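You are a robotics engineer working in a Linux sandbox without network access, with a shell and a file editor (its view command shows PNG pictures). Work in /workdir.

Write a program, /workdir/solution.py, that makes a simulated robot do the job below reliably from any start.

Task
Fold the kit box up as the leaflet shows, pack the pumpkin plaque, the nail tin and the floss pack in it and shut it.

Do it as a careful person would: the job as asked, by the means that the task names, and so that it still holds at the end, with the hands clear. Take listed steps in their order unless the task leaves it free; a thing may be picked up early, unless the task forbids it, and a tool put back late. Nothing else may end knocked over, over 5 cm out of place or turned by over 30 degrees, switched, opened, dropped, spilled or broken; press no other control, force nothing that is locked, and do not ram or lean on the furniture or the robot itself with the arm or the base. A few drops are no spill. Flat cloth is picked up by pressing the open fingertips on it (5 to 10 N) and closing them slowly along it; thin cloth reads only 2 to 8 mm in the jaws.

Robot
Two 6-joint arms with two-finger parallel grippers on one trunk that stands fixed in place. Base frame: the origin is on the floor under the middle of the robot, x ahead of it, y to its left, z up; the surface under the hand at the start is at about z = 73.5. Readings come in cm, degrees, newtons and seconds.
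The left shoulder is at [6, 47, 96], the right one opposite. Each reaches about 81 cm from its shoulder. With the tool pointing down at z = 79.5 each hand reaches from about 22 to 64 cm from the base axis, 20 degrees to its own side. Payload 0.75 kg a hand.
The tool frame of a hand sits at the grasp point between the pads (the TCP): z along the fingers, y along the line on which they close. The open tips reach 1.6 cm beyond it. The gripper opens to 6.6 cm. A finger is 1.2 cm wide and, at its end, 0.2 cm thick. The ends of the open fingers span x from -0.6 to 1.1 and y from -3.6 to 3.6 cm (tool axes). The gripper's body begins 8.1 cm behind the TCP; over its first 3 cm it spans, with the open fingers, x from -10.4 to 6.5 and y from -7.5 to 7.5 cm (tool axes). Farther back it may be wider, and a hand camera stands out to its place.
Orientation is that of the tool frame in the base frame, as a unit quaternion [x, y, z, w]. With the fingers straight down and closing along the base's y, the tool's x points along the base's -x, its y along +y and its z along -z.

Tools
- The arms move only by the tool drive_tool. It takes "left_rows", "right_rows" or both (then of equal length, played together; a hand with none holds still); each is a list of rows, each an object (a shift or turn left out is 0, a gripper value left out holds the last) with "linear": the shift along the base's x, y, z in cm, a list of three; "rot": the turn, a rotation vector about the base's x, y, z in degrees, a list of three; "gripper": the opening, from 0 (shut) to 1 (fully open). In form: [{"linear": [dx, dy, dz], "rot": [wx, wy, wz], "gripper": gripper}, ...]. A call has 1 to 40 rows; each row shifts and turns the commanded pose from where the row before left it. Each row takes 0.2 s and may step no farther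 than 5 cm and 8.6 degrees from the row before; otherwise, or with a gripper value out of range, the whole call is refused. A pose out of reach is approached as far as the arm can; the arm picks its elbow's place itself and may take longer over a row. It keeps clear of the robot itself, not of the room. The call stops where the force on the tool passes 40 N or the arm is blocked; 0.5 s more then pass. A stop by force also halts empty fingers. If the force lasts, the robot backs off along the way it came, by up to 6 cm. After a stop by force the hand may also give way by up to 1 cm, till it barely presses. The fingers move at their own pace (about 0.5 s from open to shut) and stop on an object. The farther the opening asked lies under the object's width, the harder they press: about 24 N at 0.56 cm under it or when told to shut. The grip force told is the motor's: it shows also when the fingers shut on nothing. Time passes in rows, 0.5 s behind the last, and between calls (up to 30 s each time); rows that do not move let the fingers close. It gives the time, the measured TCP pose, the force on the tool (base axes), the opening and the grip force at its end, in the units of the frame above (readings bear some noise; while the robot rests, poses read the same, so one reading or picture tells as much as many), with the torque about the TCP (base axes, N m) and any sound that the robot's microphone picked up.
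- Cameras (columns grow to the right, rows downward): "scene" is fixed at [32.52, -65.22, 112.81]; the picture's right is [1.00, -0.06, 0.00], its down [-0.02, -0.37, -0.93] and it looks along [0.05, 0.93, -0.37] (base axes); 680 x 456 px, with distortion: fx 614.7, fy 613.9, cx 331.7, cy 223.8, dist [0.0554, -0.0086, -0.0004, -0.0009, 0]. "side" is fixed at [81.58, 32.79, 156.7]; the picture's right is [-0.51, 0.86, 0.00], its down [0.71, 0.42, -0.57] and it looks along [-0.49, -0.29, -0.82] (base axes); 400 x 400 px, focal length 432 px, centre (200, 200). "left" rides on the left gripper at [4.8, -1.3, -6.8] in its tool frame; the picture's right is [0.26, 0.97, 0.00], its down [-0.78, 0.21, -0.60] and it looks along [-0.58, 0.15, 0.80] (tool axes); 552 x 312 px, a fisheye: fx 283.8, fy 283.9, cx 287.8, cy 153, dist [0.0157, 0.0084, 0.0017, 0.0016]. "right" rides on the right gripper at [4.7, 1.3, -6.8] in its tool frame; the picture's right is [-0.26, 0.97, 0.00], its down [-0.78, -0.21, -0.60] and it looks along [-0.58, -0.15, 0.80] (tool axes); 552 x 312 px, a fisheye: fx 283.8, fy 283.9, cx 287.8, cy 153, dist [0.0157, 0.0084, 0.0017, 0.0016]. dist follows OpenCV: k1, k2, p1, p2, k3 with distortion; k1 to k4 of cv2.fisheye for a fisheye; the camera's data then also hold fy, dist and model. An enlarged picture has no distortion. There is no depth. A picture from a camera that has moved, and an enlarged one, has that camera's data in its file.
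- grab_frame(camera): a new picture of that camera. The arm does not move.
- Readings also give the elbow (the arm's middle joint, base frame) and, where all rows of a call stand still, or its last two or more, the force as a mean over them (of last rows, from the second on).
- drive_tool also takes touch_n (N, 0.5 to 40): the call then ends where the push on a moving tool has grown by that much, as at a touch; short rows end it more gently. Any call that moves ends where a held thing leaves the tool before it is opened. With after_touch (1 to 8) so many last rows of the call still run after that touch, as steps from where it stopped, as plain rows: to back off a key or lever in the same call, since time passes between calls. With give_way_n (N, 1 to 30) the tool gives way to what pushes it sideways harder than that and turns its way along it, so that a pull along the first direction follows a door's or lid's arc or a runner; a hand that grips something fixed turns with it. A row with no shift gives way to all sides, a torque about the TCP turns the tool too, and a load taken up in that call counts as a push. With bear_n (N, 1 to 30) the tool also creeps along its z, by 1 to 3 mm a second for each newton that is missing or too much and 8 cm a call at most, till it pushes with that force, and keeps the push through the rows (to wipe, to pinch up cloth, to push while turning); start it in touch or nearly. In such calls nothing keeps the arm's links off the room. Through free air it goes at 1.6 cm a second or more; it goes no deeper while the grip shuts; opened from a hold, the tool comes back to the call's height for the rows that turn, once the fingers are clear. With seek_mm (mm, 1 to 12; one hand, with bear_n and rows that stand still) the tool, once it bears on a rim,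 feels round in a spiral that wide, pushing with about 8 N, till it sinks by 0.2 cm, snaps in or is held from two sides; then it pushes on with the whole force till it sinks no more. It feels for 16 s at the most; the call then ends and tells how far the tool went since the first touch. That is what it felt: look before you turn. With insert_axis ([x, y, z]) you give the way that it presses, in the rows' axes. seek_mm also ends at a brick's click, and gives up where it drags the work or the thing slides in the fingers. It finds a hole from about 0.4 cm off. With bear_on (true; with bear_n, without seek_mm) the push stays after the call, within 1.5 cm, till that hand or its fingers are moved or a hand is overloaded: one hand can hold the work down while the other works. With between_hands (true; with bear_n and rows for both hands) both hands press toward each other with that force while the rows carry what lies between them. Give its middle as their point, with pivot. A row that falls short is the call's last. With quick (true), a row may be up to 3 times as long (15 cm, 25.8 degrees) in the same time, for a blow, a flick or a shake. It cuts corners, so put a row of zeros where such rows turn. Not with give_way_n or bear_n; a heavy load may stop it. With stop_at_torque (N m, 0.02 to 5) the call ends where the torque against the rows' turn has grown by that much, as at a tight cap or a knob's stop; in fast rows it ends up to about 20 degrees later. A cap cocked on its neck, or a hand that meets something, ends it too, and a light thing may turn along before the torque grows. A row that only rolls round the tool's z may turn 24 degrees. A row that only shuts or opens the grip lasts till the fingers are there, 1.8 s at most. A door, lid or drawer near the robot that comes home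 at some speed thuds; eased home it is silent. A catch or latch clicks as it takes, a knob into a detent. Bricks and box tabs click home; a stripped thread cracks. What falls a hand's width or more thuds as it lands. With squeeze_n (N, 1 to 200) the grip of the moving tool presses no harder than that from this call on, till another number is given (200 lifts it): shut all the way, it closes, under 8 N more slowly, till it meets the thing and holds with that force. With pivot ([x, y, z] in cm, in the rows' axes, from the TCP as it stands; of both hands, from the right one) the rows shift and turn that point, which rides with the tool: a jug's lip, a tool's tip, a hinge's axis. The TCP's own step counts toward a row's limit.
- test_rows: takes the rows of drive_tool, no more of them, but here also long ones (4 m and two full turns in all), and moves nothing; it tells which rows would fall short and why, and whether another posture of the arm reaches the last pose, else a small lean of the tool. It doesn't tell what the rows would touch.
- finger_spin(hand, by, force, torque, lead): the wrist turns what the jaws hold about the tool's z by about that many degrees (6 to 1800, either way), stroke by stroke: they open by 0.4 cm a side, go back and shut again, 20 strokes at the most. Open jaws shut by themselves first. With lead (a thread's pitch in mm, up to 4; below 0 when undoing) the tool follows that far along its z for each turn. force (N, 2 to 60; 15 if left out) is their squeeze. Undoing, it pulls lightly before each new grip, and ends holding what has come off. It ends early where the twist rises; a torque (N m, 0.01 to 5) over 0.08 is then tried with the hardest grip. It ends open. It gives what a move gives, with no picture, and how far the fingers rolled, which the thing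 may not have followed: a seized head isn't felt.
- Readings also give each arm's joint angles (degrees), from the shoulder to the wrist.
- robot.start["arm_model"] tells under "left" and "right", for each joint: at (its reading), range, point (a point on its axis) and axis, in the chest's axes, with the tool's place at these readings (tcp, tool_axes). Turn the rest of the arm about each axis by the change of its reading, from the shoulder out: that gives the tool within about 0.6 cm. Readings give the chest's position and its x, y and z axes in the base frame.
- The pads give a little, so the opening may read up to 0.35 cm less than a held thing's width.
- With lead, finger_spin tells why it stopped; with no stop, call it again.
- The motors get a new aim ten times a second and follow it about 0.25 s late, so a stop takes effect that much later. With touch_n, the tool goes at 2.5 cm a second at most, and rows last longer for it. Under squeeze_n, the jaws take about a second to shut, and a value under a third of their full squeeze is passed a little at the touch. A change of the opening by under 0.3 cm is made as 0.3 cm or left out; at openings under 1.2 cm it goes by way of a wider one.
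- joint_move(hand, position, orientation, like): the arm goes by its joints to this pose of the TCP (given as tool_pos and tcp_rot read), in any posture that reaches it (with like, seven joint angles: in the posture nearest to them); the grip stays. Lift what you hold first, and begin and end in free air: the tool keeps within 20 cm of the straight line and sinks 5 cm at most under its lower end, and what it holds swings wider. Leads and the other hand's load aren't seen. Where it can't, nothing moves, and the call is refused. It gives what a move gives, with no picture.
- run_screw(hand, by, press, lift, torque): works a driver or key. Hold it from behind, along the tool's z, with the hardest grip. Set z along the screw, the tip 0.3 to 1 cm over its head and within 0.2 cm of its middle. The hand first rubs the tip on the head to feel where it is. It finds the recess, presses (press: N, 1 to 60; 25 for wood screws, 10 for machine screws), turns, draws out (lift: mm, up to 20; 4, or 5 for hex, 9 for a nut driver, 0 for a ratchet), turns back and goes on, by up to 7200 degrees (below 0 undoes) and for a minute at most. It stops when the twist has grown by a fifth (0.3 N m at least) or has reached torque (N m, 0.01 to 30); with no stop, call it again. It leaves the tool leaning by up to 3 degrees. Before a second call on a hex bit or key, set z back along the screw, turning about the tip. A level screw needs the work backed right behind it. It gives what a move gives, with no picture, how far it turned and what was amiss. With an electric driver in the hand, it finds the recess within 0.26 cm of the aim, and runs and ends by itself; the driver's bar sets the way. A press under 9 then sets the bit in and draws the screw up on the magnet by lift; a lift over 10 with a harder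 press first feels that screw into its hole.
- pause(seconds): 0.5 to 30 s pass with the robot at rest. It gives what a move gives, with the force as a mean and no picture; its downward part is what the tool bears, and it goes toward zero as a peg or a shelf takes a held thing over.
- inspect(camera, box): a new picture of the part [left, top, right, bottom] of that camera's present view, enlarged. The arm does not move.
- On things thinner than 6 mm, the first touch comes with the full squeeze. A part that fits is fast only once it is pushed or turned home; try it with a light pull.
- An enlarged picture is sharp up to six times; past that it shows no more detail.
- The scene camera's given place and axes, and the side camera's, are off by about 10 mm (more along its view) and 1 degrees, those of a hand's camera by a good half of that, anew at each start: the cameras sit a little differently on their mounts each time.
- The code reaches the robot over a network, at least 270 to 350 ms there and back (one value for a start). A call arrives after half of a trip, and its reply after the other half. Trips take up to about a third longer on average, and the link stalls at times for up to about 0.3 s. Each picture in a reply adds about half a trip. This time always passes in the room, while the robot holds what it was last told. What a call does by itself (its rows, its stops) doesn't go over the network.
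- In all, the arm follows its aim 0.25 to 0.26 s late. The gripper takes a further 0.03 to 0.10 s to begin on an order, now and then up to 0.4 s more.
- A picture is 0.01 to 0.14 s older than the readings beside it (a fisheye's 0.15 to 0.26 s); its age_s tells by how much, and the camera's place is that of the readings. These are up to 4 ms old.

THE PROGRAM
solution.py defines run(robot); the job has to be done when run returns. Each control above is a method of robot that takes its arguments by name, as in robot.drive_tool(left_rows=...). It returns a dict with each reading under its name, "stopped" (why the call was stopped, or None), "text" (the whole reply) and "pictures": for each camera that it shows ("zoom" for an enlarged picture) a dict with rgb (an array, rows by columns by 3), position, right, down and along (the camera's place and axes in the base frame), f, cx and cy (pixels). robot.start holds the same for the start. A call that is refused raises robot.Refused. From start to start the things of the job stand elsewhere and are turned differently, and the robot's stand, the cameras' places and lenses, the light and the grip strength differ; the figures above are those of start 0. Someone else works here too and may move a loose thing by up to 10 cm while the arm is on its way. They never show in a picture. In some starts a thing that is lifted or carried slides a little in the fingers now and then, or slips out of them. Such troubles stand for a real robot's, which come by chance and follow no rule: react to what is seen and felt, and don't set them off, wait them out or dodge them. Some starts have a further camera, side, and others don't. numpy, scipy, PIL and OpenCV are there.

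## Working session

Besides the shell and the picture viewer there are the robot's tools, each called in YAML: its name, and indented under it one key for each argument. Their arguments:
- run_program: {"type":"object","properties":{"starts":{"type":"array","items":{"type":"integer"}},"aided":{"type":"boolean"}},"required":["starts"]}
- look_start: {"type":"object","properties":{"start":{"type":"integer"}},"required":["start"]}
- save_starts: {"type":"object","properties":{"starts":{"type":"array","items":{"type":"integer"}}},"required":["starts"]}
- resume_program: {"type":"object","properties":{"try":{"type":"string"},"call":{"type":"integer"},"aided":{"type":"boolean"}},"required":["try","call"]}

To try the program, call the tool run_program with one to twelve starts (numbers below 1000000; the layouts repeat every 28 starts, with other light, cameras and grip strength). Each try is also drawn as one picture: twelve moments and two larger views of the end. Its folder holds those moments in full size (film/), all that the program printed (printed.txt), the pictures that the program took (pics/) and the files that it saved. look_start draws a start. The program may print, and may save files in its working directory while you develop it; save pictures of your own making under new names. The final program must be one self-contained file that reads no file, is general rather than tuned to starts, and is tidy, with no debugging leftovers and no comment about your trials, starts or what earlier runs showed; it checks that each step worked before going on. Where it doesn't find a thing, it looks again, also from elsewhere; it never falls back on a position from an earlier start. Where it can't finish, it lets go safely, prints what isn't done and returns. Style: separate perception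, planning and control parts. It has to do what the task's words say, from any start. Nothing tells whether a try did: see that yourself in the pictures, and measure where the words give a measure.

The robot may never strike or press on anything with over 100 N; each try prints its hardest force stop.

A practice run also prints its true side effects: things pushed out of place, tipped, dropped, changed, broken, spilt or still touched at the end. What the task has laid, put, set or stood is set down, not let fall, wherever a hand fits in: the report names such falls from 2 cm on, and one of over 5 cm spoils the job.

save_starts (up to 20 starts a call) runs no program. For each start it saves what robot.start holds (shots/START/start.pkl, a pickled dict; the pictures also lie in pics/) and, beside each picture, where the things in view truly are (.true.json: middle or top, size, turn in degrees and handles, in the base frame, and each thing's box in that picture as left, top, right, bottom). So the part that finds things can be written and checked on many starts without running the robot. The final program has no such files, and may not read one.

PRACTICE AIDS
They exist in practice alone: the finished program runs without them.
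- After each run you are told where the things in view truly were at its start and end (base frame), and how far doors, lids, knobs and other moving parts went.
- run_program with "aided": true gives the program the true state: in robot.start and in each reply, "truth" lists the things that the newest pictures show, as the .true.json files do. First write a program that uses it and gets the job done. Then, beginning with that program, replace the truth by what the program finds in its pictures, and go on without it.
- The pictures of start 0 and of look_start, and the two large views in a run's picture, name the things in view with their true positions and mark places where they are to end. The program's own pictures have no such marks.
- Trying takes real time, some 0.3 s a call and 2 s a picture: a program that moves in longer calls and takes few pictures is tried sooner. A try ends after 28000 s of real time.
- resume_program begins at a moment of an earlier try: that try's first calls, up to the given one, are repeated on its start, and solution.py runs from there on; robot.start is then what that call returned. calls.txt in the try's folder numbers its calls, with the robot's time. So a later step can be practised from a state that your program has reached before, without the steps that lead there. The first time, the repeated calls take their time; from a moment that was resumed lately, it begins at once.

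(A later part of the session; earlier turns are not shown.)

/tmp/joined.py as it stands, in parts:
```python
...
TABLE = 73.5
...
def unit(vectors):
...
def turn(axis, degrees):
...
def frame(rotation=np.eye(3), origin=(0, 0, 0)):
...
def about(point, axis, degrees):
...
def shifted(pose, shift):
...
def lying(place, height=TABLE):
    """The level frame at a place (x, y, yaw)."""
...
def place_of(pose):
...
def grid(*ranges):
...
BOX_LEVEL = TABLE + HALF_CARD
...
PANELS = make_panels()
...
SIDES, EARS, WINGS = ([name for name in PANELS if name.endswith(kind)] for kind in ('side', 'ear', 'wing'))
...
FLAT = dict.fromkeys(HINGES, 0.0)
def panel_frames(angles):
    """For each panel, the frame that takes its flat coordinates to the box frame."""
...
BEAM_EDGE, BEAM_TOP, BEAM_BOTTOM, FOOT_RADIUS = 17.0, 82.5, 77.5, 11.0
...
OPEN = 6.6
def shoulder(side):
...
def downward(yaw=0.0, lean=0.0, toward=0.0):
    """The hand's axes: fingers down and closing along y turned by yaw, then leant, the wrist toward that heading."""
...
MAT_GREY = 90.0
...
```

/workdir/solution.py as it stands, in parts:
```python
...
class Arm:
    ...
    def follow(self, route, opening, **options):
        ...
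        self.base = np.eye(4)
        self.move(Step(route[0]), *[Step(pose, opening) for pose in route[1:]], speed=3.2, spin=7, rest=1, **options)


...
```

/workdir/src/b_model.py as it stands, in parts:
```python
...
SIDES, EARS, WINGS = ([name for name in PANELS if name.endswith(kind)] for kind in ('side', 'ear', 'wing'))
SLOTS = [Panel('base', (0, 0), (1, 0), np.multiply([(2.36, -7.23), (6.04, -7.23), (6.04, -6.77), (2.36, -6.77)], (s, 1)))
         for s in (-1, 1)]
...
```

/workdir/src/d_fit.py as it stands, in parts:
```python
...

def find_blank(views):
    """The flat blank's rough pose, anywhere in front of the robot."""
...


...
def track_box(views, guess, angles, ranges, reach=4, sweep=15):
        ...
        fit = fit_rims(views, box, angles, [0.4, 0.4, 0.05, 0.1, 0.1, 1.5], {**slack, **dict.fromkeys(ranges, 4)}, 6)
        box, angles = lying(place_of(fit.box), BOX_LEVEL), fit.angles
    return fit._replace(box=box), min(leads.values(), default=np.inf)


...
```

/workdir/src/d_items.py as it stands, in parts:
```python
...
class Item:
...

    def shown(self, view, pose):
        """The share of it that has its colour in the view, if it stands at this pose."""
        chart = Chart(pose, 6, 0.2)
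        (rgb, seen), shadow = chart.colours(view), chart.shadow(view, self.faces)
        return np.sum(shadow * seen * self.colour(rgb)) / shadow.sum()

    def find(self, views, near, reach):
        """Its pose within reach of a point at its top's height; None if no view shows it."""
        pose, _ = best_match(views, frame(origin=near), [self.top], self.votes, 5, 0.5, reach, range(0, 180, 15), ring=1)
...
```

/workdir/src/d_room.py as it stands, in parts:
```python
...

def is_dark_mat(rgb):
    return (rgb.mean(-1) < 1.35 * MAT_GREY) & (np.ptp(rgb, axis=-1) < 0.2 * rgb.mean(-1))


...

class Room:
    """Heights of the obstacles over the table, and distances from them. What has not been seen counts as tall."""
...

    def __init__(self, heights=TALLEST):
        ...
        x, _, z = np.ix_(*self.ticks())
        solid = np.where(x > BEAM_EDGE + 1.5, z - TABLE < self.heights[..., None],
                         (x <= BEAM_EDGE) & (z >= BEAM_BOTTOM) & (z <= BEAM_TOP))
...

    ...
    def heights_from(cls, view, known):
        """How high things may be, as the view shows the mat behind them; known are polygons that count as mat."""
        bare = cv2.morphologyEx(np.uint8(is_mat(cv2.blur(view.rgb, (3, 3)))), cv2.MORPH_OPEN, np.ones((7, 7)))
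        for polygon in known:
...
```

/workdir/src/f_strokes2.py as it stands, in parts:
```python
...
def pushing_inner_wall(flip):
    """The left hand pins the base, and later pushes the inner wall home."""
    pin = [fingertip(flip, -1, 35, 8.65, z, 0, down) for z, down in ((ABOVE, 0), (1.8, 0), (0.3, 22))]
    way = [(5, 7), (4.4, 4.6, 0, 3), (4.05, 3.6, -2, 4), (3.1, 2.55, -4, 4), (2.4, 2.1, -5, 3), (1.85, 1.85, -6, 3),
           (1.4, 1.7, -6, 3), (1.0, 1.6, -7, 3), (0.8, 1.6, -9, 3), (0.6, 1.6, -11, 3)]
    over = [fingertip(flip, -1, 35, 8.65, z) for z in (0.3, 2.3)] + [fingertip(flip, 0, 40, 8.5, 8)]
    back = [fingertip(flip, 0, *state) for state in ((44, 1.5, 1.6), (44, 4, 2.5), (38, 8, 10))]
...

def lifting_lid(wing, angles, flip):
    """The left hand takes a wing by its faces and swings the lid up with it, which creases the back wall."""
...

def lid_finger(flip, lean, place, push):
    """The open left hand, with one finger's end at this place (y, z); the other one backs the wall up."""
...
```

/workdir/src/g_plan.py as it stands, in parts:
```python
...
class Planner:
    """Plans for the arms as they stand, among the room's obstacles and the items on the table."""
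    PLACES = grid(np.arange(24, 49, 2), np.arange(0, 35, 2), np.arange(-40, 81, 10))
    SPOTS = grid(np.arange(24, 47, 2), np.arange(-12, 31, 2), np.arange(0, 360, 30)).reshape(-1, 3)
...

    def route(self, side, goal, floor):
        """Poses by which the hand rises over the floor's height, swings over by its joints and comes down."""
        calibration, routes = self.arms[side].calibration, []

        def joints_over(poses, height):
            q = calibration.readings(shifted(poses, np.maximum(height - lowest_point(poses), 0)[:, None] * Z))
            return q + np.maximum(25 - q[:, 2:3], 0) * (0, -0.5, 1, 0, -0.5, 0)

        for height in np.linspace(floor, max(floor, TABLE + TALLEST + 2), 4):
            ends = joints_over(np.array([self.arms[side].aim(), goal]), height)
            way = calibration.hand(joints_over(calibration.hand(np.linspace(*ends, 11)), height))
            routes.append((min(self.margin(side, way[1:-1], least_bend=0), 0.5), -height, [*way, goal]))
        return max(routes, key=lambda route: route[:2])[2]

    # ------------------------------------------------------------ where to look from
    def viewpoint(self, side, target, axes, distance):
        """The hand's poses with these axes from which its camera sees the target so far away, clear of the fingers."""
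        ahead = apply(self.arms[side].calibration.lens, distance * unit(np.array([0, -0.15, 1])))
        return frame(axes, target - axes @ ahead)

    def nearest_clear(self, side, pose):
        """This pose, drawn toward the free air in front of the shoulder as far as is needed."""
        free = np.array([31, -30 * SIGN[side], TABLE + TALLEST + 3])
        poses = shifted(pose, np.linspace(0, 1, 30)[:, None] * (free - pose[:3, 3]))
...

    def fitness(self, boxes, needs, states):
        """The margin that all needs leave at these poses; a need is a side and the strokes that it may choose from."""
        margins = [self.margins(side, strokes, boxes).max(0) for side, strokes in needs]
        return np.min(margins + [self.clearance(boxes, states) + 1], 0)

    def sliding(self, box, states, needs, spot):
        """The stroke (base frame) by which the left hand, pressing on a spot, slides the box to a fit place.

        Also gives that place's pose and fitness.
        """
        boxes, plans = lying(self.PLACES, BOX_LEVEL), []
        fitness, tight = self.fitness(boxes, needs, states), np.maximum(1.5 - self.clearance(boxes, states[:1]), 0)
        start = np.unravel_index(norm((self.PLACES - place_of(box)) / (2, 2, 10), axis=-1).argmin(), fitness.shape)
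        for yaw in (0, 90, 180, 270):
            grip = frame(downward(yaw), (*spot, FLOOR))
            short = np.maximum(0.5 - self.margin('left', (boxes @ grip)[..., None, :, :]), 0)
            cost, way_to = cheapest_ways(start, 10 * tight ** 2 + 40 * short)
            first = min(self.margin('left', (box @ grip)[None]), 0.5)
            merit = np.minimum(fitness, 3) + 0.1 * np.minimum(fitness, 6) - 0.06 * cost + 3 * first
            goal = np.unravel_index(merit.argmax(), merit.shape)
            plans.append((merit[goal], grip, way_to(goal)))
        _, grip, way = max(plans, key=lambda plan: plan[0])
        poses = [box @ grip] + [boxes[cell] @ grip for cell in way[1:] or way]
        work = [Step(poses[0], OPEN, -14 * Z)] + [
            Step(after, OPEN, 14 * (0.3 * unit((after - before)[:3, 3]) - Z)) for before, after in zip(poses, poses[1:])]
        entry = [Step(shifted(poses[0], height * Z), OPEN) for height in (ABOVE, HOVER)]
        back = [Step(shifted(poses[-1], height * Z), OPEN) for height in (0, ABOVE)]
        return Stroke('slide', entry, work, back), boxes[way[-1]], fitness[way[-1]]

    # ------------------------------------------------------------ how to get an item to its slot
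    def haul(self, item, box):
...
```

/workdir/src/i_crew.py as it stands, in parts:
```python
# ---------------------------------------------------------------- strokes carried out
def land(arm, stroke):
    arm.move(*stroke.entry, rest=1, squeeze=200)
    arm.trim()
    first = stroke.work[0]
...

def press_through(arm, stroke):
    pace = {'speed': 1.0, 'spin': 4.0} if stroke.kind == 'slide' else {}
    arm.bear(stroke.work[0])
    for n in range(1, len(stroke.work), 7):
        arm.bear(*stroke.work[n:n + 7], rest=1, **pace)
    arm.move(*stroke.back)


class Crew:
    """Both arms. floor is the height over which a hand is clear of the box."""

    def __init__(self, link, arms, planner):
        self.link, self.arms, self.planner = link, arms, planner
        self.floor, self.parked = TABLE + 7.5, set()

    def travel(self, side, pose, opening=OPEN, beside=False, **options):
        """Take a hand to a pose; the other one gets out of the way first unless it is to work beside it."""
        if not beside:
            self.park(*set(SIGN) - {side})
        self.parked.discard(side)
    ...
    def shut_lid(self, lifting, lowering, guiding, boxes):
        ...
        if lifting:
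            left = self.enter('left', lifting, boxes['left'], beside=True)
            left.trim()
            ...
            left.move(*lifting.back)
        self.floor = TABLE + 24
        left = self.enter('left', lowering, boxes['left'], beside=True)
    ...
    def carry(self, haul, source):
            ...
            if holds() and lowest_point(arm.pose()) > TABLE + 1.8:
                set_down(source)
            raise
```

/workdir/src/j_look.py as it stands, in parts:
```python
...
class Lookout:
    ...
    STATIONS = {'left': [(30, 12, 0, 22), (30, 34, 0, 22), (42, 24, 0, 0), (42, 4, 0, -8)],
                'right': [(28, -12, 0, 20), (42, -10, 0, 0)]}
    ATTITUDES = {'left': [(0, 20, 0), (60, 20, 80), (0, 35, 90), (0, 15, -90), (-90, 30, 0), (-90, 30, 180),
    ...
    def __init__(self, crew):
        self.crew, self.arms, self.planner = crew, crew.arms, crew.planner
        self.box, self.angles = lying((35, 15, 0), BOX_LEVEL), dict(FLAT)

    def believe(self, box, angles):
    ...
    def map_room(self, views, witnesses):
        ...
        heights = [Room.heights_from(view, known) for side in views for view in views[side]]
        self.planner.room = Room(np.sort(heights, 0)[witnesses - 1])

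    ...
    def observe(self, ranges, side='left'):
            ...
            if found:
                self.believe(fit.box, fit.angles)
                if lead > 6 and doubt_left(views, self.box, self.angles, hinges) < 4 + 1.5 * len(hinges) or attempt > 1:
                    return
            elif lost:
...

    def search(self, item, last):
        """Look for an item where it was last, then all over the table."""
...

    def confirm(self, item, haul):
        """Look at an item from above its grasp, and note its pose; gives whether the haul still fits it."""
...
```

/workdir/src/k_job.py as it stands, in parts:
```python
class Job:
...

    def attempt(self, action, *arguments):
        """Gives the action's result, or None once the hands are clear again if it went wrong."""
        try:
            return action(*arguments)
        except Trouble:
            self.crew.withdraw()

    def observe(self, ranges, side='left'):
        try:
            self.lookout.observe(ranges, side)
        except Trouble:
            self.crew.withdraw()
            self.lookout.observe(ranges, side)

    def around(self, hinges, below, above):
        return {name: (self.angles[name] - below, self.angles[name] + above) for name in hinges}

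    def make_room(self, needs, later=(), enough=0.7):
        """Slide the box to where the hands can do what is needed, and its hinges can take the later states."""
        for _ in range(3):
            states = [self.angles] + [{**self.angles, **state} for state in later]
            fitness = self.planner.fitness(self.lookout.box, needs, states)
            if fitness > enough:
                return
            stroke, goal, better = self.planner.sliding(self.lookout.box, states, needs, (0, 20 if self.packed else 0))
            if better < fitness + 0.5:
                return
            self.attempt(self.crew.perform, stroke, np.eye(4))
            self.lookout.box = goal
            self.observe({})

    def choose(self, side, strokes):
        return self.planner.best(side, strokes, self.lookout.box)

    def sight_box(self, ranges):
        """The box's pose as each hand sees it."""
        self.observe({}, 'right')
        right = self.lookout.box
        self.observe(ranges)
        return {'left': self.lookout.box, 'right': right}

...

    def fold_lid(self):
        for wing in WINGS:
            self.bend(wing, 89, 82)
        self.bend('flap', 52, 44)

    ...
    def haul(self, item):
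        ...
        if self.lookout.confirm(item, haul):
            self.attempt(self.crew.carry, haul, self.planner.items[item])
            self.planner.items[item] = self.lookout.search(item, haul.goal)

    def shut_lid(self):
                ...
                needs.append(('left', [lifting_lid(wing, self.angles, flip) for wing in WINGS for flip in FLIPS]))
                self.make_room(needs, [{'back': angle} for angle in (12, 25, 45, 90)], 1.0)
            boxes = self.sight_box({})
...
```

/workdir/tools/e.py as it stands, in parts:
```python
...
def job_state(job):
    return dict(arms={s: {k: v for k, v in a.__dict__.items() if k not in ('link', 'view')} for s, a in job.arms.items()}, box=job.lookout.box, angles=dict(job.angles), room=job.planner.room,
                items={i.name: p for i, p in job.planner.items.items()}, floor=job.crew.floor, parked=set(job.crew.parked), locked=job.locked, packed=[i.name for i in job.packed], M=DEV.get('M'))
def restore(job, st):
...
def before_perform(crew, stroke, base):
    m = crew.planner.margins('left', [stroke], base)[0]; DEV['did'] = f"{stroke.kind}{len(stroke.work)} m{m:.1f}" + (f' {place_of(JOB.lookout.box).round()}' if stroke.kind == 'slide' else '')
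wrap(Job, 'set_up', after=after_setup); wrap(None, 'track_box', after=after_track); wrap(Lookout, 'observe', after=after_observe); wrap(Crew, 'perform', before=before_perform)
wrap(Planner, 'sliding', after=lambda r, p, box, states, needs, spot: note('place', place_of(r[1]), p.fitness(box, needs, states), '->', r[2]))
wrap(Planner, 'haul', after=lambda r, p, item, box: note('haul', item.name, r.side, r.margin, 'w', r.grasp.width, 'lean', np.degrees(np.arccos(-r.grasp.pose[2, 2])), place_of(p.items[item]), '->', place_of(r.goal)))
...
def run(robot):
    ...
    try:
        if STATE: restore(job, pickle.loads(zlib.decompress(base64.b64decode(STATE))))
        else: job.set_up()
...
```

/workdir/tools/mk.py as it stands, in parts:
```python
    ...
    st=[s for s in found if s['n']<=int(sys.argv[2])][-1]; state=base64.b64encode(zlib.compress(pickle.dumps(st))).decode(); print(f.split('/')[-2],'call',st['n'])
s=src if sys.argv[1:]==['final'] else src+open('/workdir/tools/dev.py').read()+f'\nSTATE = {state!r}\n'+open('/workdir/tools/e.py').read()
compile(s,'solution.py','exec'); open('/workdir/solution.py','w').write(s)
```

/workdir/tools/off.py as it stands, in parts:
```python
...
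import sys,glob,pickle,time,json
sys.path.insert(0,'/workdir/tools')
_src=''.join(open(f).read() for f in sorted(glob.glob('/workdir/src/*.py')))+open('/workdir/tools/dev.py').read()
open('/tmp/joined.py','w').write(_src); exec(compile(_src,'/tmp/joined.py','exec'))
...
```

View /workdir/pics/m.png

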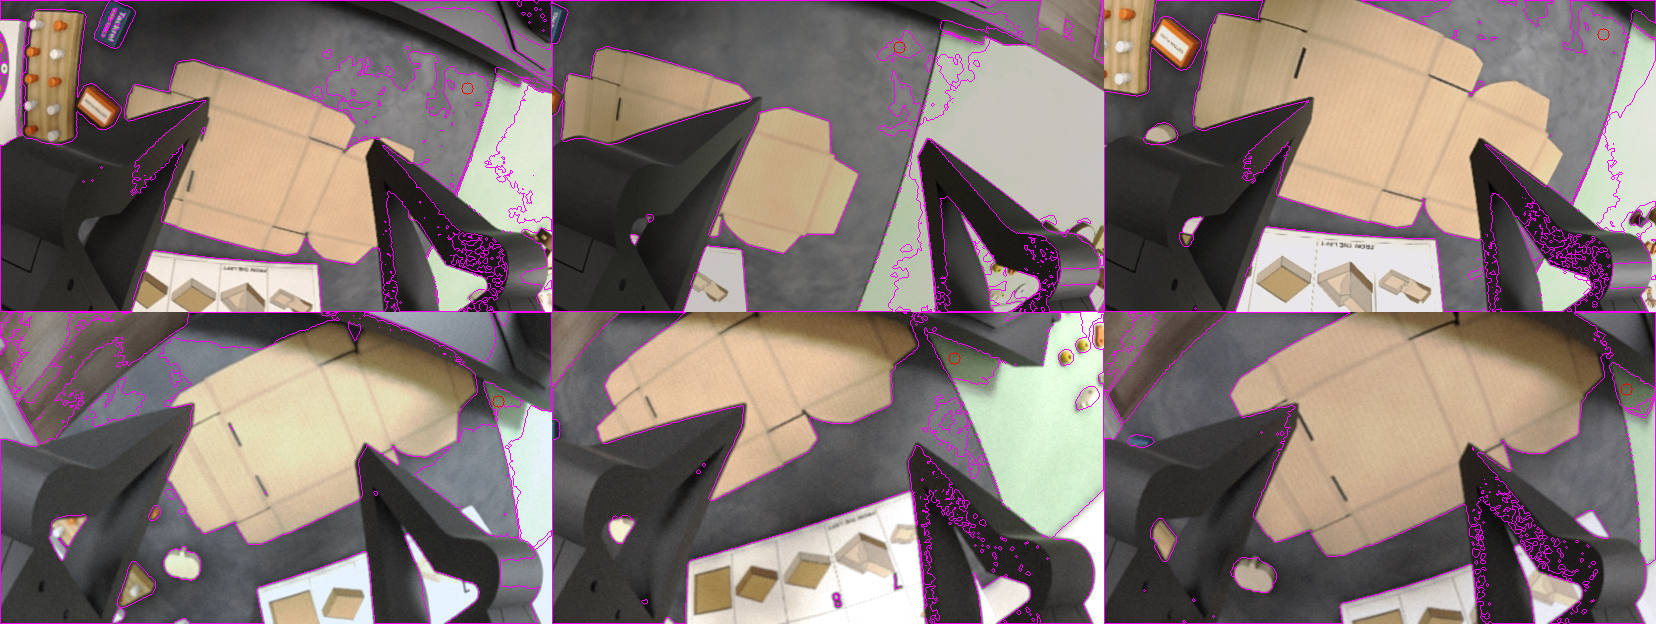

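```bash
cd /workdir && cat > /tmp/ed.py <<'E'
import re
def sub(f,a,b,n=1):
    p='/workdir/src/'+f+'.py'; s=open(p).read(); assert s.count(a)>=1,(f,a[:60]); assert n!=1 or s.count(a)==1,(f,'many',a[:60]); open(p,'w').write(s.replace(a,b))
def between(f,a,b,new):
    p='/workdir/src/'+f+'.py'; s=open(p).read(); i=s.index(a); j=s.index(b,i) if b else len(s); open(p,'w').write(s[:i]+new+s[j:])
E
cp /tmp/ed.py tools/ed.py; cat > /tmp/p1.py <<'E'
import sys; sys.path.insert(0,'/workdir/tools')
from ed import *
between('d_room','def is_dark_mat','class Room','''def is_mat(rgb, brightest=1.35):
    """The dark grey mat, or the green one beside it."""
    grey = (rgb.mean(-1) < brightest * MAT_GREY) & (np.ptp(rgb, axis=-1) < 0.2 * rgb.mean(-1))
    return grey | (rgb.mean(-1) > 0.8 * MAT_GREY) & (rgb[..., 1] > 1.06 * rgb[..., ::2].max(-1))


''')
sub('d_room','x > BEAM_EDGE + 1.5','x > BEAM_EDGE + 3')
sub('d_room','is_mat(cv2.blur(view.rgb, (3, 3)))','is_mat(cv2.blur(view.rgb, (3, 3)), 1.7)')
sub('j_look','Room(np.sort(heights, 0)[witnesses - 1])','Room(ndimage.grey_opening(np.sort(heights, 0)[witnesses - 1], 6))')
sub('j_look',"'right': [(28, -12, 0, 20), (42, -10, 0, 0)]}","'right': [(28, -34, 75, 0), (44, -34, 100, 0), (42, -10, 0, 0), (28, -12, 0, 20)]}")
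# hinges not asked for keep their angles
sub('d_fit',"""        box, angles = lying(place_of(fit.box), BOX_LEVEL), fit.angles
    return fit._replace(box=box), min""","""        box = lying(place_of(fit.box), BOX_LEVEL)
        angles.update({hinge: fit.angles[hinge] for hinge in ranges})
    return fit._replace(box=box, angles=angles), min""")
# items
between('d_items','    def shown','    def find','''    def shown(self, view, pose):
        """The share of it that has its colour in the view if it stands at this pose, less that share round it."""
        chart = Chart(pose, 7, 0.2)
        (rgb, seen), shadow = chart.colours(view), chart.shadow(view, self.faces)
        ring = cv2.dilate(shadow, np.ones((13, 13))) - cv2.dilate(shadow, np.ones((5, 5)))
        return np.sum(seen * self.colour(rgb) * (shadow / shadow.sum() - 2 * ring / (np.sum(ring * seen) + 1)))

''')
# strokes
between('f_strokes2','def lifting_lid','def lid_finger','''def face_grasp(name, angles, flip, tilt):
    """The hand's pose with a standing panel between its fingers, tilted about the line on which they close."""
    axes = turn(Z, tilt) @ turn(Y, -90) @ downward(-90 * flip)
    return panel_frames(angles)[name] @ PANELS[name].frame @ frame(axes, (2.1 - PANELS[name].depth) * X)


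def leading(poses):
    """Takes a panel by its faces at the first pose, and lets go of it at the last."""
    entry = [Step(poses[0] @ frame(origin=-depth * Z), 3.2) for depth in (6, 3, 0)]
    back = [Step(poses[-1] @ frame(origin=-depth * Z), 3.2) for depth in (0, 0, 0, 7)]
    return Stroke('lead', entry, [Step(pose, 0) for pose in poses], back)


def sliding(poses):
    """Presses on the flat blank at the first pose, and lifts off at the last."""
    work = [Step(poses[0], OPEN, -14 * Z)] + [
        Step(after, OPEN, 14 * (0.3 * unit((after - before)[:3, 3]) - Z)) for before, after in zip(poses, poses[1:])]
    entry = [Step(shifted(poses[0], height * Z), OPEN) for height in (ABOVE, HOVER)]
    return Stroke('slide', entry, work, [Step(shifted(poses[-1], height * Z), OPEN) for height in (0, ABOVE)])


def lifting_lid(wing, angles, flip):
    """The left hand takes a wing by its faces and swings the lid up with it, which creases the back wall."""
    grasp = face_grasp(wing, angles, flip, 38 * np.sign(PANELS[wing].hinge[0]))
    return leading([about(PANELS['back'].hinge, X, angle - angles['back']) @ grasp
                    for angle in np.r_[np.linspace(angles['back'], 92, 19), np.linspace(92, 55, 9)[1:]]])


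''')
sub('f_strokes2',"""pin = [fingertip(flip, -1, 35, 8.65, z, 0, down)""","""pin = [fingertip(flip, 0, 24, 8.2, z, 0, down)""")
sub('f_strokes2',"""over = [fingertip(flip, -1, 35, 8.65, z) for z in (0.3, 2.3)] + [fingertip(flip, 0, 40, 8.5, 8)]""","""over = [fingertip(flip, 0, *state) for state in ((24, 8.2, 0.3), (24, 8.2, 4), (36, 8.2, 8))]""")
between('g_plan','    def route','    # ------------------------------------------------------------ where to look','''    def route(self, side, goal, floor):
        """Poses by which the hand rises over the floor's height, swings over by its joints and comes down."""
        calibration, routes = self.arms[side].calibration, []
        ends = calibration.readings(np.array([self.arms[side].aim(), goal]))

        def raised(q, height, by_shoulder):
            poses = calibration.hand(q)
            rise = np.maximum(height - lowest_point(poses), 0)[:, None]
            if by_shoulder:
                return q - np.degrees(rise / norm((poses[:, :3, 3] - shoulder(side))[:, :2], axis=1)[:, None]) * np.eye(6)[1]
            q = calibration.readings(shifted(poses, rise * Z))
            return q + np.maximum(25 - q[:, 2:3], 0) * (0, -0.5, 1, 0, -0.5, 0)

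        for height, by_shoulder in itertools.product(np.linspace(floor, max(floor, TABLE + TALLEST + 2), 4), (False, True)):
            slopes = [raised(ends, level, by_shoulder) for level in (height - 12, height - 8, height - 4)]
            across = raised(np.linspace(*raised(ends, height, by_shoulder), 11), height, by_shoulder)
            q = np.vstack([[pair[0] for pair in slopes], across, [pair[1] for pair in slopes[::-1]], ends[1:]])
            way = calibration.hand(q[np.r_[np.ptp(np.diff(q, axis=0), axis=1) > 0.1, True]])
            room = self.margin(side, way[1:-1], least_bend=0) if len(way) > 2 else 1
            routes.append((min(room, 0.5) - 0.005 * height - 0.1 * by_shoulder, [*way[:-1], goal]))
        return max(routes, key=lambda route: route[0])[1]

''')
between('g_plan','    def fitness','    # ------------------------------------------------------------ how to get an item','''    def fitness(self, boxes, needs, states):
        """The margin that all needs leave at these poses; a need is a side and the strokes that it may choose from."""
        margins = [self.margins(side, strokes, boxes).max(0) for side, strokes in needs]
        return np.min(margins + [self.clearance(boxes, [state]) + 1 for state in states], 0)

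    def moving(self, box, angles, needs, states):
        """The stroke (base frame) by which the left hand takes the box to a fit place; also that pose and its fitness.

        A box with a standing panel is led by it; the flat blank can only be slid, without turning.
        """
        grips = [face_grasp(name, angles, flip, tilt) for name in SIDES + WINGS if 48 < angles[name] < 110
                 for flip in FLIPS for tilt in (0, -25, 25)]
        ticks = [now + step * np.arange(min((low - now) // step, 0), max((high - now) // step, 0) + 1)
                 for now, (low, high, step) in zip(place_of(box), self.PLACES)]
        places, plans = grid(*ticks[:2], ticks[2] if grips else place_of(box)[2:]), []
        boxes = lying(places, BOX_LEVEL)
        start = np.unravel_index(norm(places - place_of(box), axis=-1).argmin(), places.shape[:3])
        fitness, tight = self.fitness(boxes, needs, states), np.maximum(1.5 - self.clearance(boxes, [angles]), 0)
        for grip in grips or [frame(downward(yaw), (0, 2, FLOOR)) for yaw in (0, 90, 180, 270)]:
            short = np.maximum(0.7 - self.margin('left', (boxes @ grip)[..., None, :, :], 3.2 if grips else OPEN), 0)
            cost, way_to = cheapest_ways(start, 6 * tight ** 2 + 40 * short)
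            merit = np.minimum(fitness, 2.5) + 0.1 * np.minimum(fitness, 6) - 0.03 * cost - 3 * short[start]
            goal = np.unravel_index(merit.argmax(), merit.shape)
            plans.append((merit[goal] - 0.5 * grip[2, 2] - 0.02 * norm(grip[:2, 3]), grip, way_to(goal)))
        _, grip, way = max(plans, key=lambda plan: plan[0])
        return (leading if grips else sliding)([boxes[cell] @ grip for cell in way]), boxes[way[-1]], fitness[way[-1]]

''')
sub('g_plan',"PLACES = grid(np.arange(24, 49, 2), np.arange(0, 35, 2), np.arange(-40, 81, 10))","PLACES = (24, 50, 1.5), (0, 36, 2), (-40, 85, 8)")
# crew
between('i_crew','def press_through','class Crew','''def press_through(arm, stroke):
    pace = {'speed': 1.0, 'spin': 4.0} if stroke.kind == 'slide' else {}
    arm.bear(stroke.work[0])
    for n in range(1, len(stroke.work), 7):
        arm.bear(*stroke.work[n:n + 7], rest=1, **pace)
    arm.move(*stroke.back)


def lead(arm, stroke):
    arm.trim()
    arm.move(*stroke.entry, rest=1, speed=1.5)
    arm.move(stroke.work[0], rest=4, squeeze=15)
    if arm.opening() > 1:
        raise Trouble('the card was not grasped by its faces')
    arm.move(*stroke.work, rest=1, speed=1.5, spin=4.5)
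    arm.move(*stroke.back)


''')
sub('i_crew',"""        land(arm, stroke)
        (press_through if stroke.tool is None else roll_up)(arm, stroke)
""","""        if stroke.kind == 'lead':
            return lead(arm, stroke)
        land(arm, stroke)
        (press_through if stroke.tool is None else roll_up)(arm, stroke)
""")
between('i_crew',"            left = self.enter('left', lifting","        self.floor = TABLE + 24","""            lead(self.enter('left', lifting, boxes['left'], beside=True), lifting)
""")
# look
sub('j_look',"""        self.box, self.angles = lying((35, 15, 0), BOX_LEVEL), dict(FLAT)
""","""        self.box, self.angles, self.fresh = lying((35, 15, 0), BOX_LEVEL), dict(FLAT), set()
""")
sub('j_look',"""                self.believe(fit.box, fit.angles)
""","""                self.believe(fit.box, fit.angles)
                self.fresh.update(hinges)
""")
between('j_look','    def search','    def confirm','''    def search(self, item, *likely):
        """Look for an item at its likely poses, then all over the table."""
        points = [(*pose[:2, 3], ITEM_TOP) for pose in likely]
        haunts = sorted(([x, y, ITEM_TOP] for x, y in self.HAUNTS), key=lambda point: norm(np.subtract(point, points[0])))
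        views = []
        for near in np.array(points * 2 + haunts * 2):
            pose, view = self.spot(item, near, views)
            views.append(view)
            if pose is not None and (norm(pose[:3, 3] - near) < 6 or (pose := self.spot(item, pose[:3, 3])[0]) is not None):
                return pose
        raise Trouble(f'the {item.name} was not found')

''')
sub('i_crew',"""                set_down(source)
            raise
""","""                set_down(source)
            raise
        return True
""")
# job
between('k_job','    def attempt','    def fold_lid','''    def attempt(self, action, *arguments):
        """Gives the action's result, or None once the hands are clear again if it went wrong."""
        self.lookout.fresh.clear()
        try:
            return action(*arguments)
        except Trouble:
            self.crew.withdraw()

    def observe(self, ranges, side='left'):
        try:
            self.lookout.observe(ranges, side)
        except Trouble:
            self.crew.withdraw()
            self.lookout.observe(ranges, side)

    def around(self, hinges, below, above):
        return {name: (max(self.angles[name] - below, -10), self.angles[name] + above) for name in hinges}

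    def check(self, hinge):
        """Look at a folded hinge again, unless nothing has touched the box since the last look at it."""
        if self.angles[hinge] > 20 and hinge not in self.lookout.fresh:
            self.observe({**self.around(self.loose_side(hinge), 26, 10), **self.around([hinge], 48, 12)})

    def loose_side(self, hinge):
        return [PANELS[hinge].parent] if hinge in EARS and not self.locked else []

    def make_room(self, needs, later=(), enough=0.7):
        """Move the box to where the hands can do what is needed, and its hinges can take the later states."""
        for _ in range(3):
            states = [{**self.angles, **state} for state in later]
            fitness = self.planner.fitness(self.lookout.box, needs, states)
            if fitness > enough:
                return
            stroke, goal, better = self.planner.moving(self.lookout.box, self.angles, needs, states)
            if better < fitness + 0.4:
                return
            self.attempt(self.crew.perform, stroke, np.eye(4))
            self.lookout.box = goal
            self.observe({})

    def choose(self, side, strokes):
        return self.planner.best(side, strokes, self.lookout.box)

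    def sight_box(self, ranges):
        """The box's pose as each hand sees it."""
        self.observe({}, 'right')
        right = self.lookout.box
        self.observe(ranges)
        return {'left': self.lookout.box, 'right': right}

    def strokes_for(self, hinge, **angles):
        return [folding_stroke(hinge, {**self.angles, **angles}, flip) for flip in FLIPS]

    def bend(self, hinge, wanted, least, tries=8):
        """Fold a hinge stroke by stroke till it stays at the wanted angle, or gains no more beyond the least one."""
        self.check(hinge)
        for _ in range(tries):
            before = self.angles[hinge]
            if before >= wanted:
                return
            self.make_room([('left', self.strokes_for(hinge))])
            stroke = self.choose('left', self.strokes_for(hinge))
            self.attempt(self.crew.perform, stroke, self.lookout.box)
            ranges = self.around(self.loose_side(hinge), 26, 10)
            ranges[hinge] = (max(before - 16, -10), max(before, stroke.outcome) + 22)
            self.angles[hinge] = stroke.outcome
            self.observe(ranges)
            if least <= self.angles[hinge] < before + 2:
                return
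        if self.angles[hinge] < least:
            raise Trouble(f'the {hinge} does not stay folded')

    def front_needs(self):
        return [('left', [pushing_inner_wall(flip) for flip in FLIPS]),
                ('right', [raising_front(self.angles, flip) for flip in FLIPS])]

    def lock_front(self):
        self.make_room(self.front_needs(), enough=1.2)
        boxes = self.sight_box(self.around(['inner'], 14, 14))
        clicked = self.attempt(self.crew.lock_front, *[self.choose(*need) for need in self.front_needs()], boxes)
        if clicked:
            self.angles.update(front=90, top=90, inner=90, **dict.fromkeys(SIDES + FRONT_EARS, 90))
            self.observe(self.around(['front'], 60, 4))
            self.locked = self.angles['front'] > 82
        if self.locked:
            self.angles['front'] = 90
        else:
            self.angles.update(front=50, top=0, inner=50)
            self.observe({'front': (0, 94), 'inner': (10, 120), 'top': (0, 60)})

    def fold_sides(self):
        """Folds first the side that is the easier to reach; the box can then be led by it."""
        self.make_room([('left', self.strokes_for(SIDES[0]) + self.strokes_for(SIDES[1]))], enough=1.2)
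        first = max(SIDES, key=lambda side: self.planner.margins('left', self.strokes_for(side), self.lookout.box).max())
        self.bend(first, 52, 49)
        self.make_room([('left', self.strokes_for(hinge, **{hinge: angle}))
                        for hinge in SIDES + EARS + ['inner'] for angle in (0, 45)], enough=1.0)
        for side in SIDES:
            self.bend(side, 80, 70)

    def fold_tray(self):
        self.fold_sides()
        self.bend('inner', 26, 20)
        for _ in range(4):
            for ear in EARS:
                self.bend(PANELS[ear].parent, 66, 55, 3)
                self.bend(ear, 55, 50)
            for ear in FRONT_EARS:
                self.bend(ear, 86, 78)
            for side in SIDES:
                self.bend(side, 81, 76, 3)
            self.lock_front()
            if self.locked:
                return
        raise Trouble('the front wall does not lock')

''')
sub('k_job',"""    def fold_lid(self):
""","""    def fold_lid(self):
        for ear in BACK_EARS:
            self.bend(ear, 86, 80)
""")
sub('k_job',"""            self.attempt(self.crew.carry, haul, self.planner.items[item])
            self.planner.items[item] = self.lookout.search(item, haul.goal)
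""","""            source = self.planner.items[item]
            likely = (haul.goal, source) if self.attempt(self.crew.carry, haul, source) else (source, haul.goal)
            self.planner.items[item] = self.lookout.search(item, *likely)
""")
sub('b_model',"""SLOTS = [""","""FRONT_EARS, BACK_EARS = EARS[::2], EARS[1::2]
SLOTS = [""")
E
python3 /tmp/p1.py && cat > /tmp/s.py <<'E'
ang={**FLAT,'left wing':90,'right wing':90}
for w in WINGS:
    g=panel_frames(ang)[w] @ PANELS[w].frame @ frame(turn(Y, -90) @ downward(-90), -2.4 * X); g=about(g[:3,3],X,-38)@g
    print(w,g[:3].round(2).ravel(),'\n',lifting_lid(w,ang,1).work[0].pose[:3].round(2).ravel())
print(EARS)
E
tools/py /tmp/s.py
```

```text
left wing [-0.    1.    0.   -7.14  0.79  0.   -0.62 21.5  -0.62 -0.   -0.79  2.4 ] 
 [-0.    1.   -0.   -7.14  0.79  0.   -0.62 21.5  -0.62 -0.   -0.79  2.49]
right wing [ 0.   -1.    0.    7.14 -0.79 -0.   -0.62 21.5   0.62  0.   -0.79  2.4 ] 
 [ 0.   -1.    0.    7.14 -0.79 -0.   -0.62 21.5   0.62  0.   -0.79  2.49]
['left front ear', 'left back ear', 'right front ear', 'right back ear']
```

```bash
cd /workdir && cat > /tmp/p2.py <<'E'
import sys; sys.path.insert(0,'/workdir/tools')
from ed import *
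sub('g_plan',"np.ptp(np.diff(q, axis=0), axis=1) > 0.1","np.abs(np.diff(q, axis=0)).max(1) > 0.1")
sub('h_ctrl',"""        self.move(Step(route[0]), *[Step(pose, opening) for pose in route[1:]], speed=3.2, spin=7, rest=1, **options)
""","""        risen = min(np.argmax(lowest_point(np.array(route)) > TABLE + 6), len(route) - 2)
        self.move(*[Step(pose, opening if n > risen else None) for n, pose in enumerate(route)],
                  speed=3.2, spin=7, rest=1, **options)
""")
p='/workdir/tools/e.py'; s=open(p).read()
s=s.replace("""wrap(Planner, 'sliding', after=lambda r, p, box, states, needs, spot: note('place', place_of(r[1]), p.fitness(box, needs, states), '->', r[2]))""",
"""wrap(Planner, 'moving', after=lambda r, p, box, angles, needs, states: note('place', place_of(box), '->', place_of(r[1]), p.fitness(box, needs, states), '->', r[2], len(needs)))
def start_trace(hinges, name='kit box'):
    def f(crew, *a):
        DEV['trace'] = (hinges, name, lying(true_place(name))); note('TRACE', *hinges, *[f"m{JOB.planner.margins(side, [s], a[-1][side])[0]:.1f}" for s in a if isinstance(s, Stroke) for side in ['right' if s.work[0].pose[1, 2] > 0 else 'left']])
    return f
def after_drive(r, link, ways, *a, **k):
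    if 'trace' not in DEV: return
    hinges, name, first = DEV['trace']; t = true_angles(0)
    for arm in ways:
        if np.allclose(arm.base, np.eye(4)) and hinges: continue
        base = arm.base if hinges else lying(true_place(name)); tip = (inv(base) @ (np.eye(4) if hinges else DEV['M']) @ arm.pose())[:3, 3] + (0, 7.65 * bool(hinges), 0); f = arm.force() @ base[:3, :3]
        note('  ', arm.side[0], tip, 'F', *[f'{v:.0f}' for v in f], '|', *[f'{t[h]:.0f}' if h in t else '?' for h in hinges], '' if hinges else f'w{arm.opening():.1f}', '|', place_of(inv(first) @ lying(true_place(name))))
wrap(Link, 'drive', after=after_drive)
wrap(Crew, 'lock_front', before=start_trace(['front', 'top', 'inner'] + SIDES + FRONT_EARS)); wrap(Crew, 'shut_lid', before=start_trace(['back', 'lid', 'flap'] + WINGS + BACK_EARS))
wrap(Crew, 'carry', before=lambda crew, haul, source: start_trace([], [i.name for i, p in JOB.planner.items.items() if p is source][0])(crew))
wrap(Job, 'attempt', after=lambda *a: DEV.pop('trace', 0))""")
s=s.replace("""+ (f' {place_of(JOB.lookout.box).round()}' if stroke.kind == 'slide' else '')""","")
s=s.replace("floor=job.crew.floor,","floor=job.crew.floor, time=job.crew.link.readings['time'],")
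s=s.replace("""        if STATE: restore(job, pickle.loads(zlib.decompress(base64.b64decode(STATE))))""","""        if STATE: restore(job, min(pickle.loads(zlib.decompress(base64.b64decode(STATE))), key=lambda st: abs(st['time'] - robot.start['time'])))""")
open(p,'w').write(s)
open('/workdir/tools/mk.py','w').write('''# mk.py [run call]...: joins src + dev + tools/e.py into solution.py, optionally with the states saved at those calls; mk.py final: src only
import sys,glob,base64,pickle,zlib
src=''.join(open(f).read() for f in sorted(glob.glob('/workdir/src/*.py')))
states=[]
for run,call in zip(sys.argv[1::2],sys.argv[2::2]):
    f=(glob.glob(f'/workdir/runs/{run}/states.pkl') or glob.glob(f'/workdir/runs/{run}*/states.pkl'))[0]; found=[]
    with open(f,'rb') as h:
        while h.peek(1): found.append(pickle.load(h))
    states.append([s for s in found if s['n']<=int(call)][-1]); print(f.split('/')[-2],'call',states[-1]['n'])
state=base64.b64encode(zlib.compress(pickle.dumps(states))).decode() if states else ''
s=src if sys.argv[1:]==['final'] else src+open('/workdir/tools/dev.py').read()+f'\\nSTATE = {state!r}\\n'+open('/workdir/tools/e.py').read()
compile(s,'solution.py','exec'); open('/workdir/solution.py','w').write(s)
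''')
E
python3 /tmp/p2.py; cat > /tmp/s.py <<'E'
class FakeArm:
    def __init__(s,side,cal): s.side=side; s.calibration=cal; s.q=cal.readings(frame(downward(),(27,-42*SIGN[side],102.5)))
    def aim(s): return s.calibration.hand(s.q)
for r in setups():
    H,box=pickle.load(open('/tmp/H_%s.pkl'%r['run'],'rb'))
    P=Planner({s:FakeArm(s,r['cals'][s]) for s in SIGN}); P.room=Room(ndimage.grey_opening(H[1],6))
    ang=dict(FLAT); sf=lambda h,**a:[folding_stroke(h,{**ang,**a},f) for f in FLIPS]
    t=time.time(); needs=[('left',sf(SIDES[0])+sf(SIDES[1]))]; f0=P.fitness(box,needs,[]); out=[r['run'],place_of(box).round(),f0]
    if f0<1.2: st,box,f=P.moving(box,ang,needs,[]); out+=['slide',place_of(box).round(),f,P.margins('left',[st],np.eye(4))[0]]
    first=max(SIDES,key=lambda s:P.margins('left',sf(s),box).max()); ang[first]=56
    needs=[('left',sf(h,**{h:a})) for h in SIDES+EARS+['inner'] for a in (0,45)]
    f0=P.fitness(box,needs,[]); st,box,f=P.moving(box,ang,needs,[]); out+=['|',first,f0,place_of(box).round(),f,P.margins('left',[st],np.eye(4))[0]]
    ang.update(dict.fromkeys(SIDES+EARS,85),inner=30)
    needs=[('left', [pushing_inner_wall(flip) for flip in FLIPS]),('right', [raising_front(ang, flip) for flip in FLIPS])]
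    f0=P.fitness(box,needs,[]); st,box,f=P.moving(box,ang,needs,[]); out+=['| front',f0,place_of(box).round(),f,P.margins('left',[st],np.eye(4))[0]]
    s=P.best('right',needs[1][1],box); rt=P.route('right',box@s.entry[0].pose,TABLE+8); out+=['route',len(rt),P.margin('right',np.array(rt),least_bend=0)]
    print(*map(fmt,out),round(time.time()-t))
E
tools/py /tmp/s.py
```

```text
082_start13 [32.0 23.0 54.0] 1.8 | left side -3.8 [36.0 21.0 70.0] -0.9 -0.4 | front -3.6 [35.0 11.0 14.0] -1.0 2.1 route 15 0.5 9
083_start0 [44.0 13.0 -7.0] 1.0 slide [41.0 17.0 -7.0] 3.5 5.3 | left side -3.7 [41.0 21.0 1.0] 1.2 0.4 | front -3.5 [40.0 19.0 -7.0] 2.7 4.2 route 13 1.6 10
083_start10 [33.0 26.0 10.0] 0.6 slide [37.0 16.0 10.0] 3.9 2.4 | right side -0.0 [39.0 18.0 10.0] 1.4 0.0 | front 0.3 [37.0 24.0 -6.0] 1.0 2.4 route 15 0.5 10
083_start11 [27.0 13.0 -18.0] 1.5 | right side -8.3 [36.0 17.0 38.0] -2.2 -3.5 | front -3.7 [38.0 21.0 -2.0] 2.1 2.8 route 15 0.5 10
083_start19 [39.0 7.0 36.0] 3.0 | left side -4.5 [35.0 15.0 76.0] -1.5 1.0 | front -12.0 [41.0 15.0 -4.0] 2.6 4.9 route 15 0.5 10
083_start6 [34.0 17.0 38.0] 5.4 | right side -3.4 [37.0 17.0 70.0] -0.4 -3.1 | front -3.5 [37.0 15.0 6.0] 1.2 3.8 route 15 0.5 9
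```

```bash
cd /workdir && cat > /tmp/base.py <<'E'
class FakeArm:
    def __init__(s,side,cal): s.side=side; s.calibration=cal; s.q=cal.readings(frame(downward(),(27,-42*SIGN[side],102.5)))
    def aim(s): return s.calibration.hand(s.q)
def planners():
    for r in setups():
        H,box=pickle.load(open('/tmp/H_%s.pkl'%r['run'],'rb'))
        P=Planner({s:FakeArm(s,r['cals'][s]) for s in SIGN}); P.room=Room(ndimage.grey_opening(H[1],6)); yield r['run'][4:],P,box
E
cat /tmp/base.py > /tmp/s.py; cat >> /tmp/s.py <<'E'
places=grid(np.arange(26,46,1.5),np.arange(4,35,2),np.arange(-40,85,8)).reshape(-1,3); B=lying(places,BOX_LEVEL)
ang={**FLAT,**dict.fromkeys(SIDES,80)}
for name,P,box in planners():
    sf=lambda h,a:[folding_stroke(h,{**ang,h:a},f) for f in FLIPS]
    M={(short(h),a):P.margins('left',sf(h,a),B).max(0) for h in SIDES+EARS+['inner']+WINGS+['flap'] for a in ((0,40,72) if h in EARS else (0,) if h=='inner' else (0,55))}
    ok=P.clearance(B,[ang])>0.5
    for title,keys in (('sides',[k for k in M if k[0] in('ls','rs')]),('ears',[k for k in M if k[0][-1]=='e']),('tray',[k for k in M if k[0] not in('lw','rw','fl')]),('lid',[k for k in M if k[0] in('lw','rw','fl')])):
        f=np.where(ok,np.min([M[k] for k in keys],0),-9); i=f.argmax(); print(name,title,places[i],fmt(f[i]),(f>0.7).sum(),[k for k in keys if M[k][i]<f[i]+.3])
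E
tools/py /tmp/s.py
```

```text
start13 sides [38. 16. 40.] 5.3 137 [('ls', 0), ('rs', 0)]
start13 ears [42.5 20.  64. ] 2.1 49 [('lfe', 0), ('lbe', 40)]
start13 tray [36.5 16.  80. ] 0.8 1 [('lbe', 0), ('in', 0)]
start13 lid [35.  6.  0.] -1.0 0 [('rw', 0)]
start0 sides [38. 16. 48.] 5.8 429 [('ls', 0), ('ls', 55), ('rs', 0), ('rs', 55)]
start0 ears [41. 18. 16.] 2.4 90 [('rfe', 0), ('rbe', 40), ('rbe', 72)]
start0 tray [39.5 16.   0. ] 1.2 11 [('rbe', 72), ('in', 0)]
start0 lid [ 39.5  34.  -40. ] 2.6 72 [('lw', 55), ('rw', 55)]
start10 sides [39.5 20.  56. ] 5.8 566 [('ls', 55), ('rs', 0), ('rs', 55)]
start10 ears [39.5 16.  16. ] 2.1 79 [('rfe', 0), ('rbe', 40)]
start10 tray [39.5 18.   8. ] 1.2 11 [('rbe', 72)]
start10 lid [ 35.  34. -40.] 1.7 14 [('rw', 55), ('fl', 55)]
start11 sides [33.5 16.  64. ] 4.1 157 [('ls', 0)]
start11 ears [35. 12.  8.] 2.4 54 [('lbe', 0), ('rfe', 0), ('rbe', 40)]
start11 tray [35. 22. 24.] 0.1 0 [('ls', 0), ('rbe', 40)]
start11 lid [ 33.5  34.  -32. ] 0.9 2 [('rw', 55)]
start19 sides [35. 14. 64.] 4.8 352 [('ls', 0), ('ls', 55), ('rs', 0)]
start19 ears [38. 14.  8.] 2.1 75 [('rfe', 0), ('rbe', 40), ('rbe', 72)]
start19 tray [36.5 18.   8. ] 0.5 0 [('ls', 0)]
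start19 lid [42.5  4.  16. ] 1.7 18 [('rw', 0), ('fl', 0)]
start6 sides [36.5 16.  64. ] 5.4 400 [('ls', 0), ('ls', 55), ('rs', 0), ('rs', 55)]
start6 ears [38. 16. 40.] 2.6 118 [('lbe', 0), ('rfe', 0), ('rbe', 40)]
start6 tray [36.5 20.  16. ] 0.9 3 [('ls', 0), ('rbe', 40), ('in', 0)]
start6 lid [41.  4. 16.] 0.7 0 [('lw', 0)]
```

```bash
cd /workdir && cat > /tmp/p3.py <<'E'
import sys; sys.path.insert(0,'/workdir/tools')
from ed import *
between('g_plan','    def moving','    # ------------------------------------------------------------ how to get an item','''    def moving(self, box, angles, needs, states, wishes):
        """The stroke (base frame) by which the left hand takes the box to a fit place; also that pose and its fitness.

        The box is led by a standing panel; while it is flat it can only be slid, without turning.
        """
        grips = [(leading, face_grasp(name, angles, flip, tilt)) for name in SIDES + WINGS if 48 < angles[name] < 110
                 for flip in FLIPS for tilt in (0, -25, 25)]
        if max(angles[name] for name in SIDES) < 70:
            grips += [(sliding, frame(downward(yaw), (0, 2, FLOOR))) for yaw in (0, 90, 180, 270)]
        places = grid(*[now + step * np.arange(min((low - now) // step, 0), max((high - now) // step, 0) + 1)
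                        for now, (low, high, step) in zip(place_of(box), self.PLACES)])
        boxes, plans = lying(places, BOX_LEVEL), []
        start = np.unravel_index(norm(places - place_of(box), axis=-1).argmin(), places.shape[:3])
        fitness, tight = self.fitness(boxes, needs, states), np.maximum(1.5 - self.clearance(boxes, [angles]), 0)
        worth = np.minimum(fitness, 2.2) + 0.1 * np.minimum(fitness, 6)
        if wishes:
            worth += 0.5 * np.clip(self.fitness(boxes, wishes, []), -3, 2)
        for kind, grip in grips:
            short = np.maximum(0.7 - self.margin('left', (boxes @ grip)[..., None, :, :]), 0)
            turning = (kind is sliding) * np.abs(places[..., 2] - places[start][2])
            cost, way_to = cheapest_ways(start, 6 * tight ** 2 + 40 * short + 100 * turning)
            merit = worth - 0.03 * cost - 3 * short[start] - 0.5 * grip[2, 2] - 0.02 * norm(grip[:2, 3]) - (kind is sliding)
            goal = np.unravel_index(merit.argmax(), merit.shape)
            plans.append((merit[goal], kind, grip, way_to(goal)))
        _, kind, grip, way = max(plans, key=lambda plan: plan[0])
        return kind([boxes[cell] @ grip for cell in way]), boxes[way[-1]], fitness[way[-1]]

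''')
sub('k_job','''def make_room(self, needs, later=(), enough=0.7):
        """Move the box to where the hands can do what is needed, and its hinges can take the later states."""''','''def make_room(self, needs, later=(), wishes=(), enough=0.7):
        """Move the box to where the hands can do what is needed, and its hinges can take the later states.

        If it has to be moved, the wishes are met too as far as they can be.
        """''')
sub('k_job','self.angles, needs, states)\n            if better','self.angles, needs, states, wishes)\n            if better')
sub('k_job',"""    def bend(self, hinge""","""    def coming_strokes(self, hinge):
        kin = next((group for group in (SIDES, EARS) if hinge in group), [hinge])
        return [('left', self.strokes_for(name, **{name: angle}))
                for name in kin for angle in (0, 45, 70) if angle > self.angles[name] - 22]

    def bend(self, hinge""")
sub('k_job',"self.make_room([('left', self.strokes_for(hinge))])","self.make_room([('left', self.strokes_for(hinge))], wishes=self.coming_strokes(hinge))")
between('k_job','    def fold_sides','        self.bend(\'inner\'','''    def fold_tray(self):
        for side in sorted(SIDES, key=lambda side: -self.planner.margins('left', self.strokes_for(side), self.lookout.box).max()):
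            self.bend(side, 80, 70)
''')
sub('k_job',"for angle in (12, 25, 45, 90)], 1.0)","for angle in (12, 25, 45, 90)], enough=1.0)")
p='/workdir/tools/e.py'; s=open(p).read(); open(p,'w').write(s.replace("lambda r, p, box, angles, needs, states: note('place',","lambda r, p, box, angles, needs, states, wishes: note('place',").replace("r[2], len(needs)))","r[2], p.fitness(r[1], wishes, []) if wishes else ''))"))
E
python3 /tmp/p3.py; cat > /tmp/s.py <<'E'
# dry run of the placing over all layouts, with a room made from the true places
import lay
class FakeArm:
    def __init__(s,side,cal): s.side=side; s.calibration=cal; s.q=cal.readings(frame(downward(),(27,-42*SIGN[side],102.5)))
    def aim(s): return s.calibration.hand(s.q)
print({(t['name'],tuple(np.round(t.get('size',[]),1))) for t in lay.things(0)})
print([t for t in lay.things(0) if 'leaf' in t['name'] or 'card' in t['name']])
E
tools/py /tmp/s.py; python3 tools/mk.py
```

```text
{('floss pack', (np.float64(5.8), np.float64(3.4), np.float64(1.6))), ('pumpkin plaque', (np.float64(5.7), np.float64(5.3), np.float64(1.6))), ('pin holder', (np.float64(8.4), np.float64(20.0), np.float64(2.0))), ('nail tin', (np.float64(5.6), np.float64(3.8), np.float64(1.6))), ('kit box', (np.float64(15.3), np.float64(15.3), np.float64(0.3))), ('string pin', (np.float64(1.4), np.float64(1.4), np.float64(3.3)))}
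[]
```

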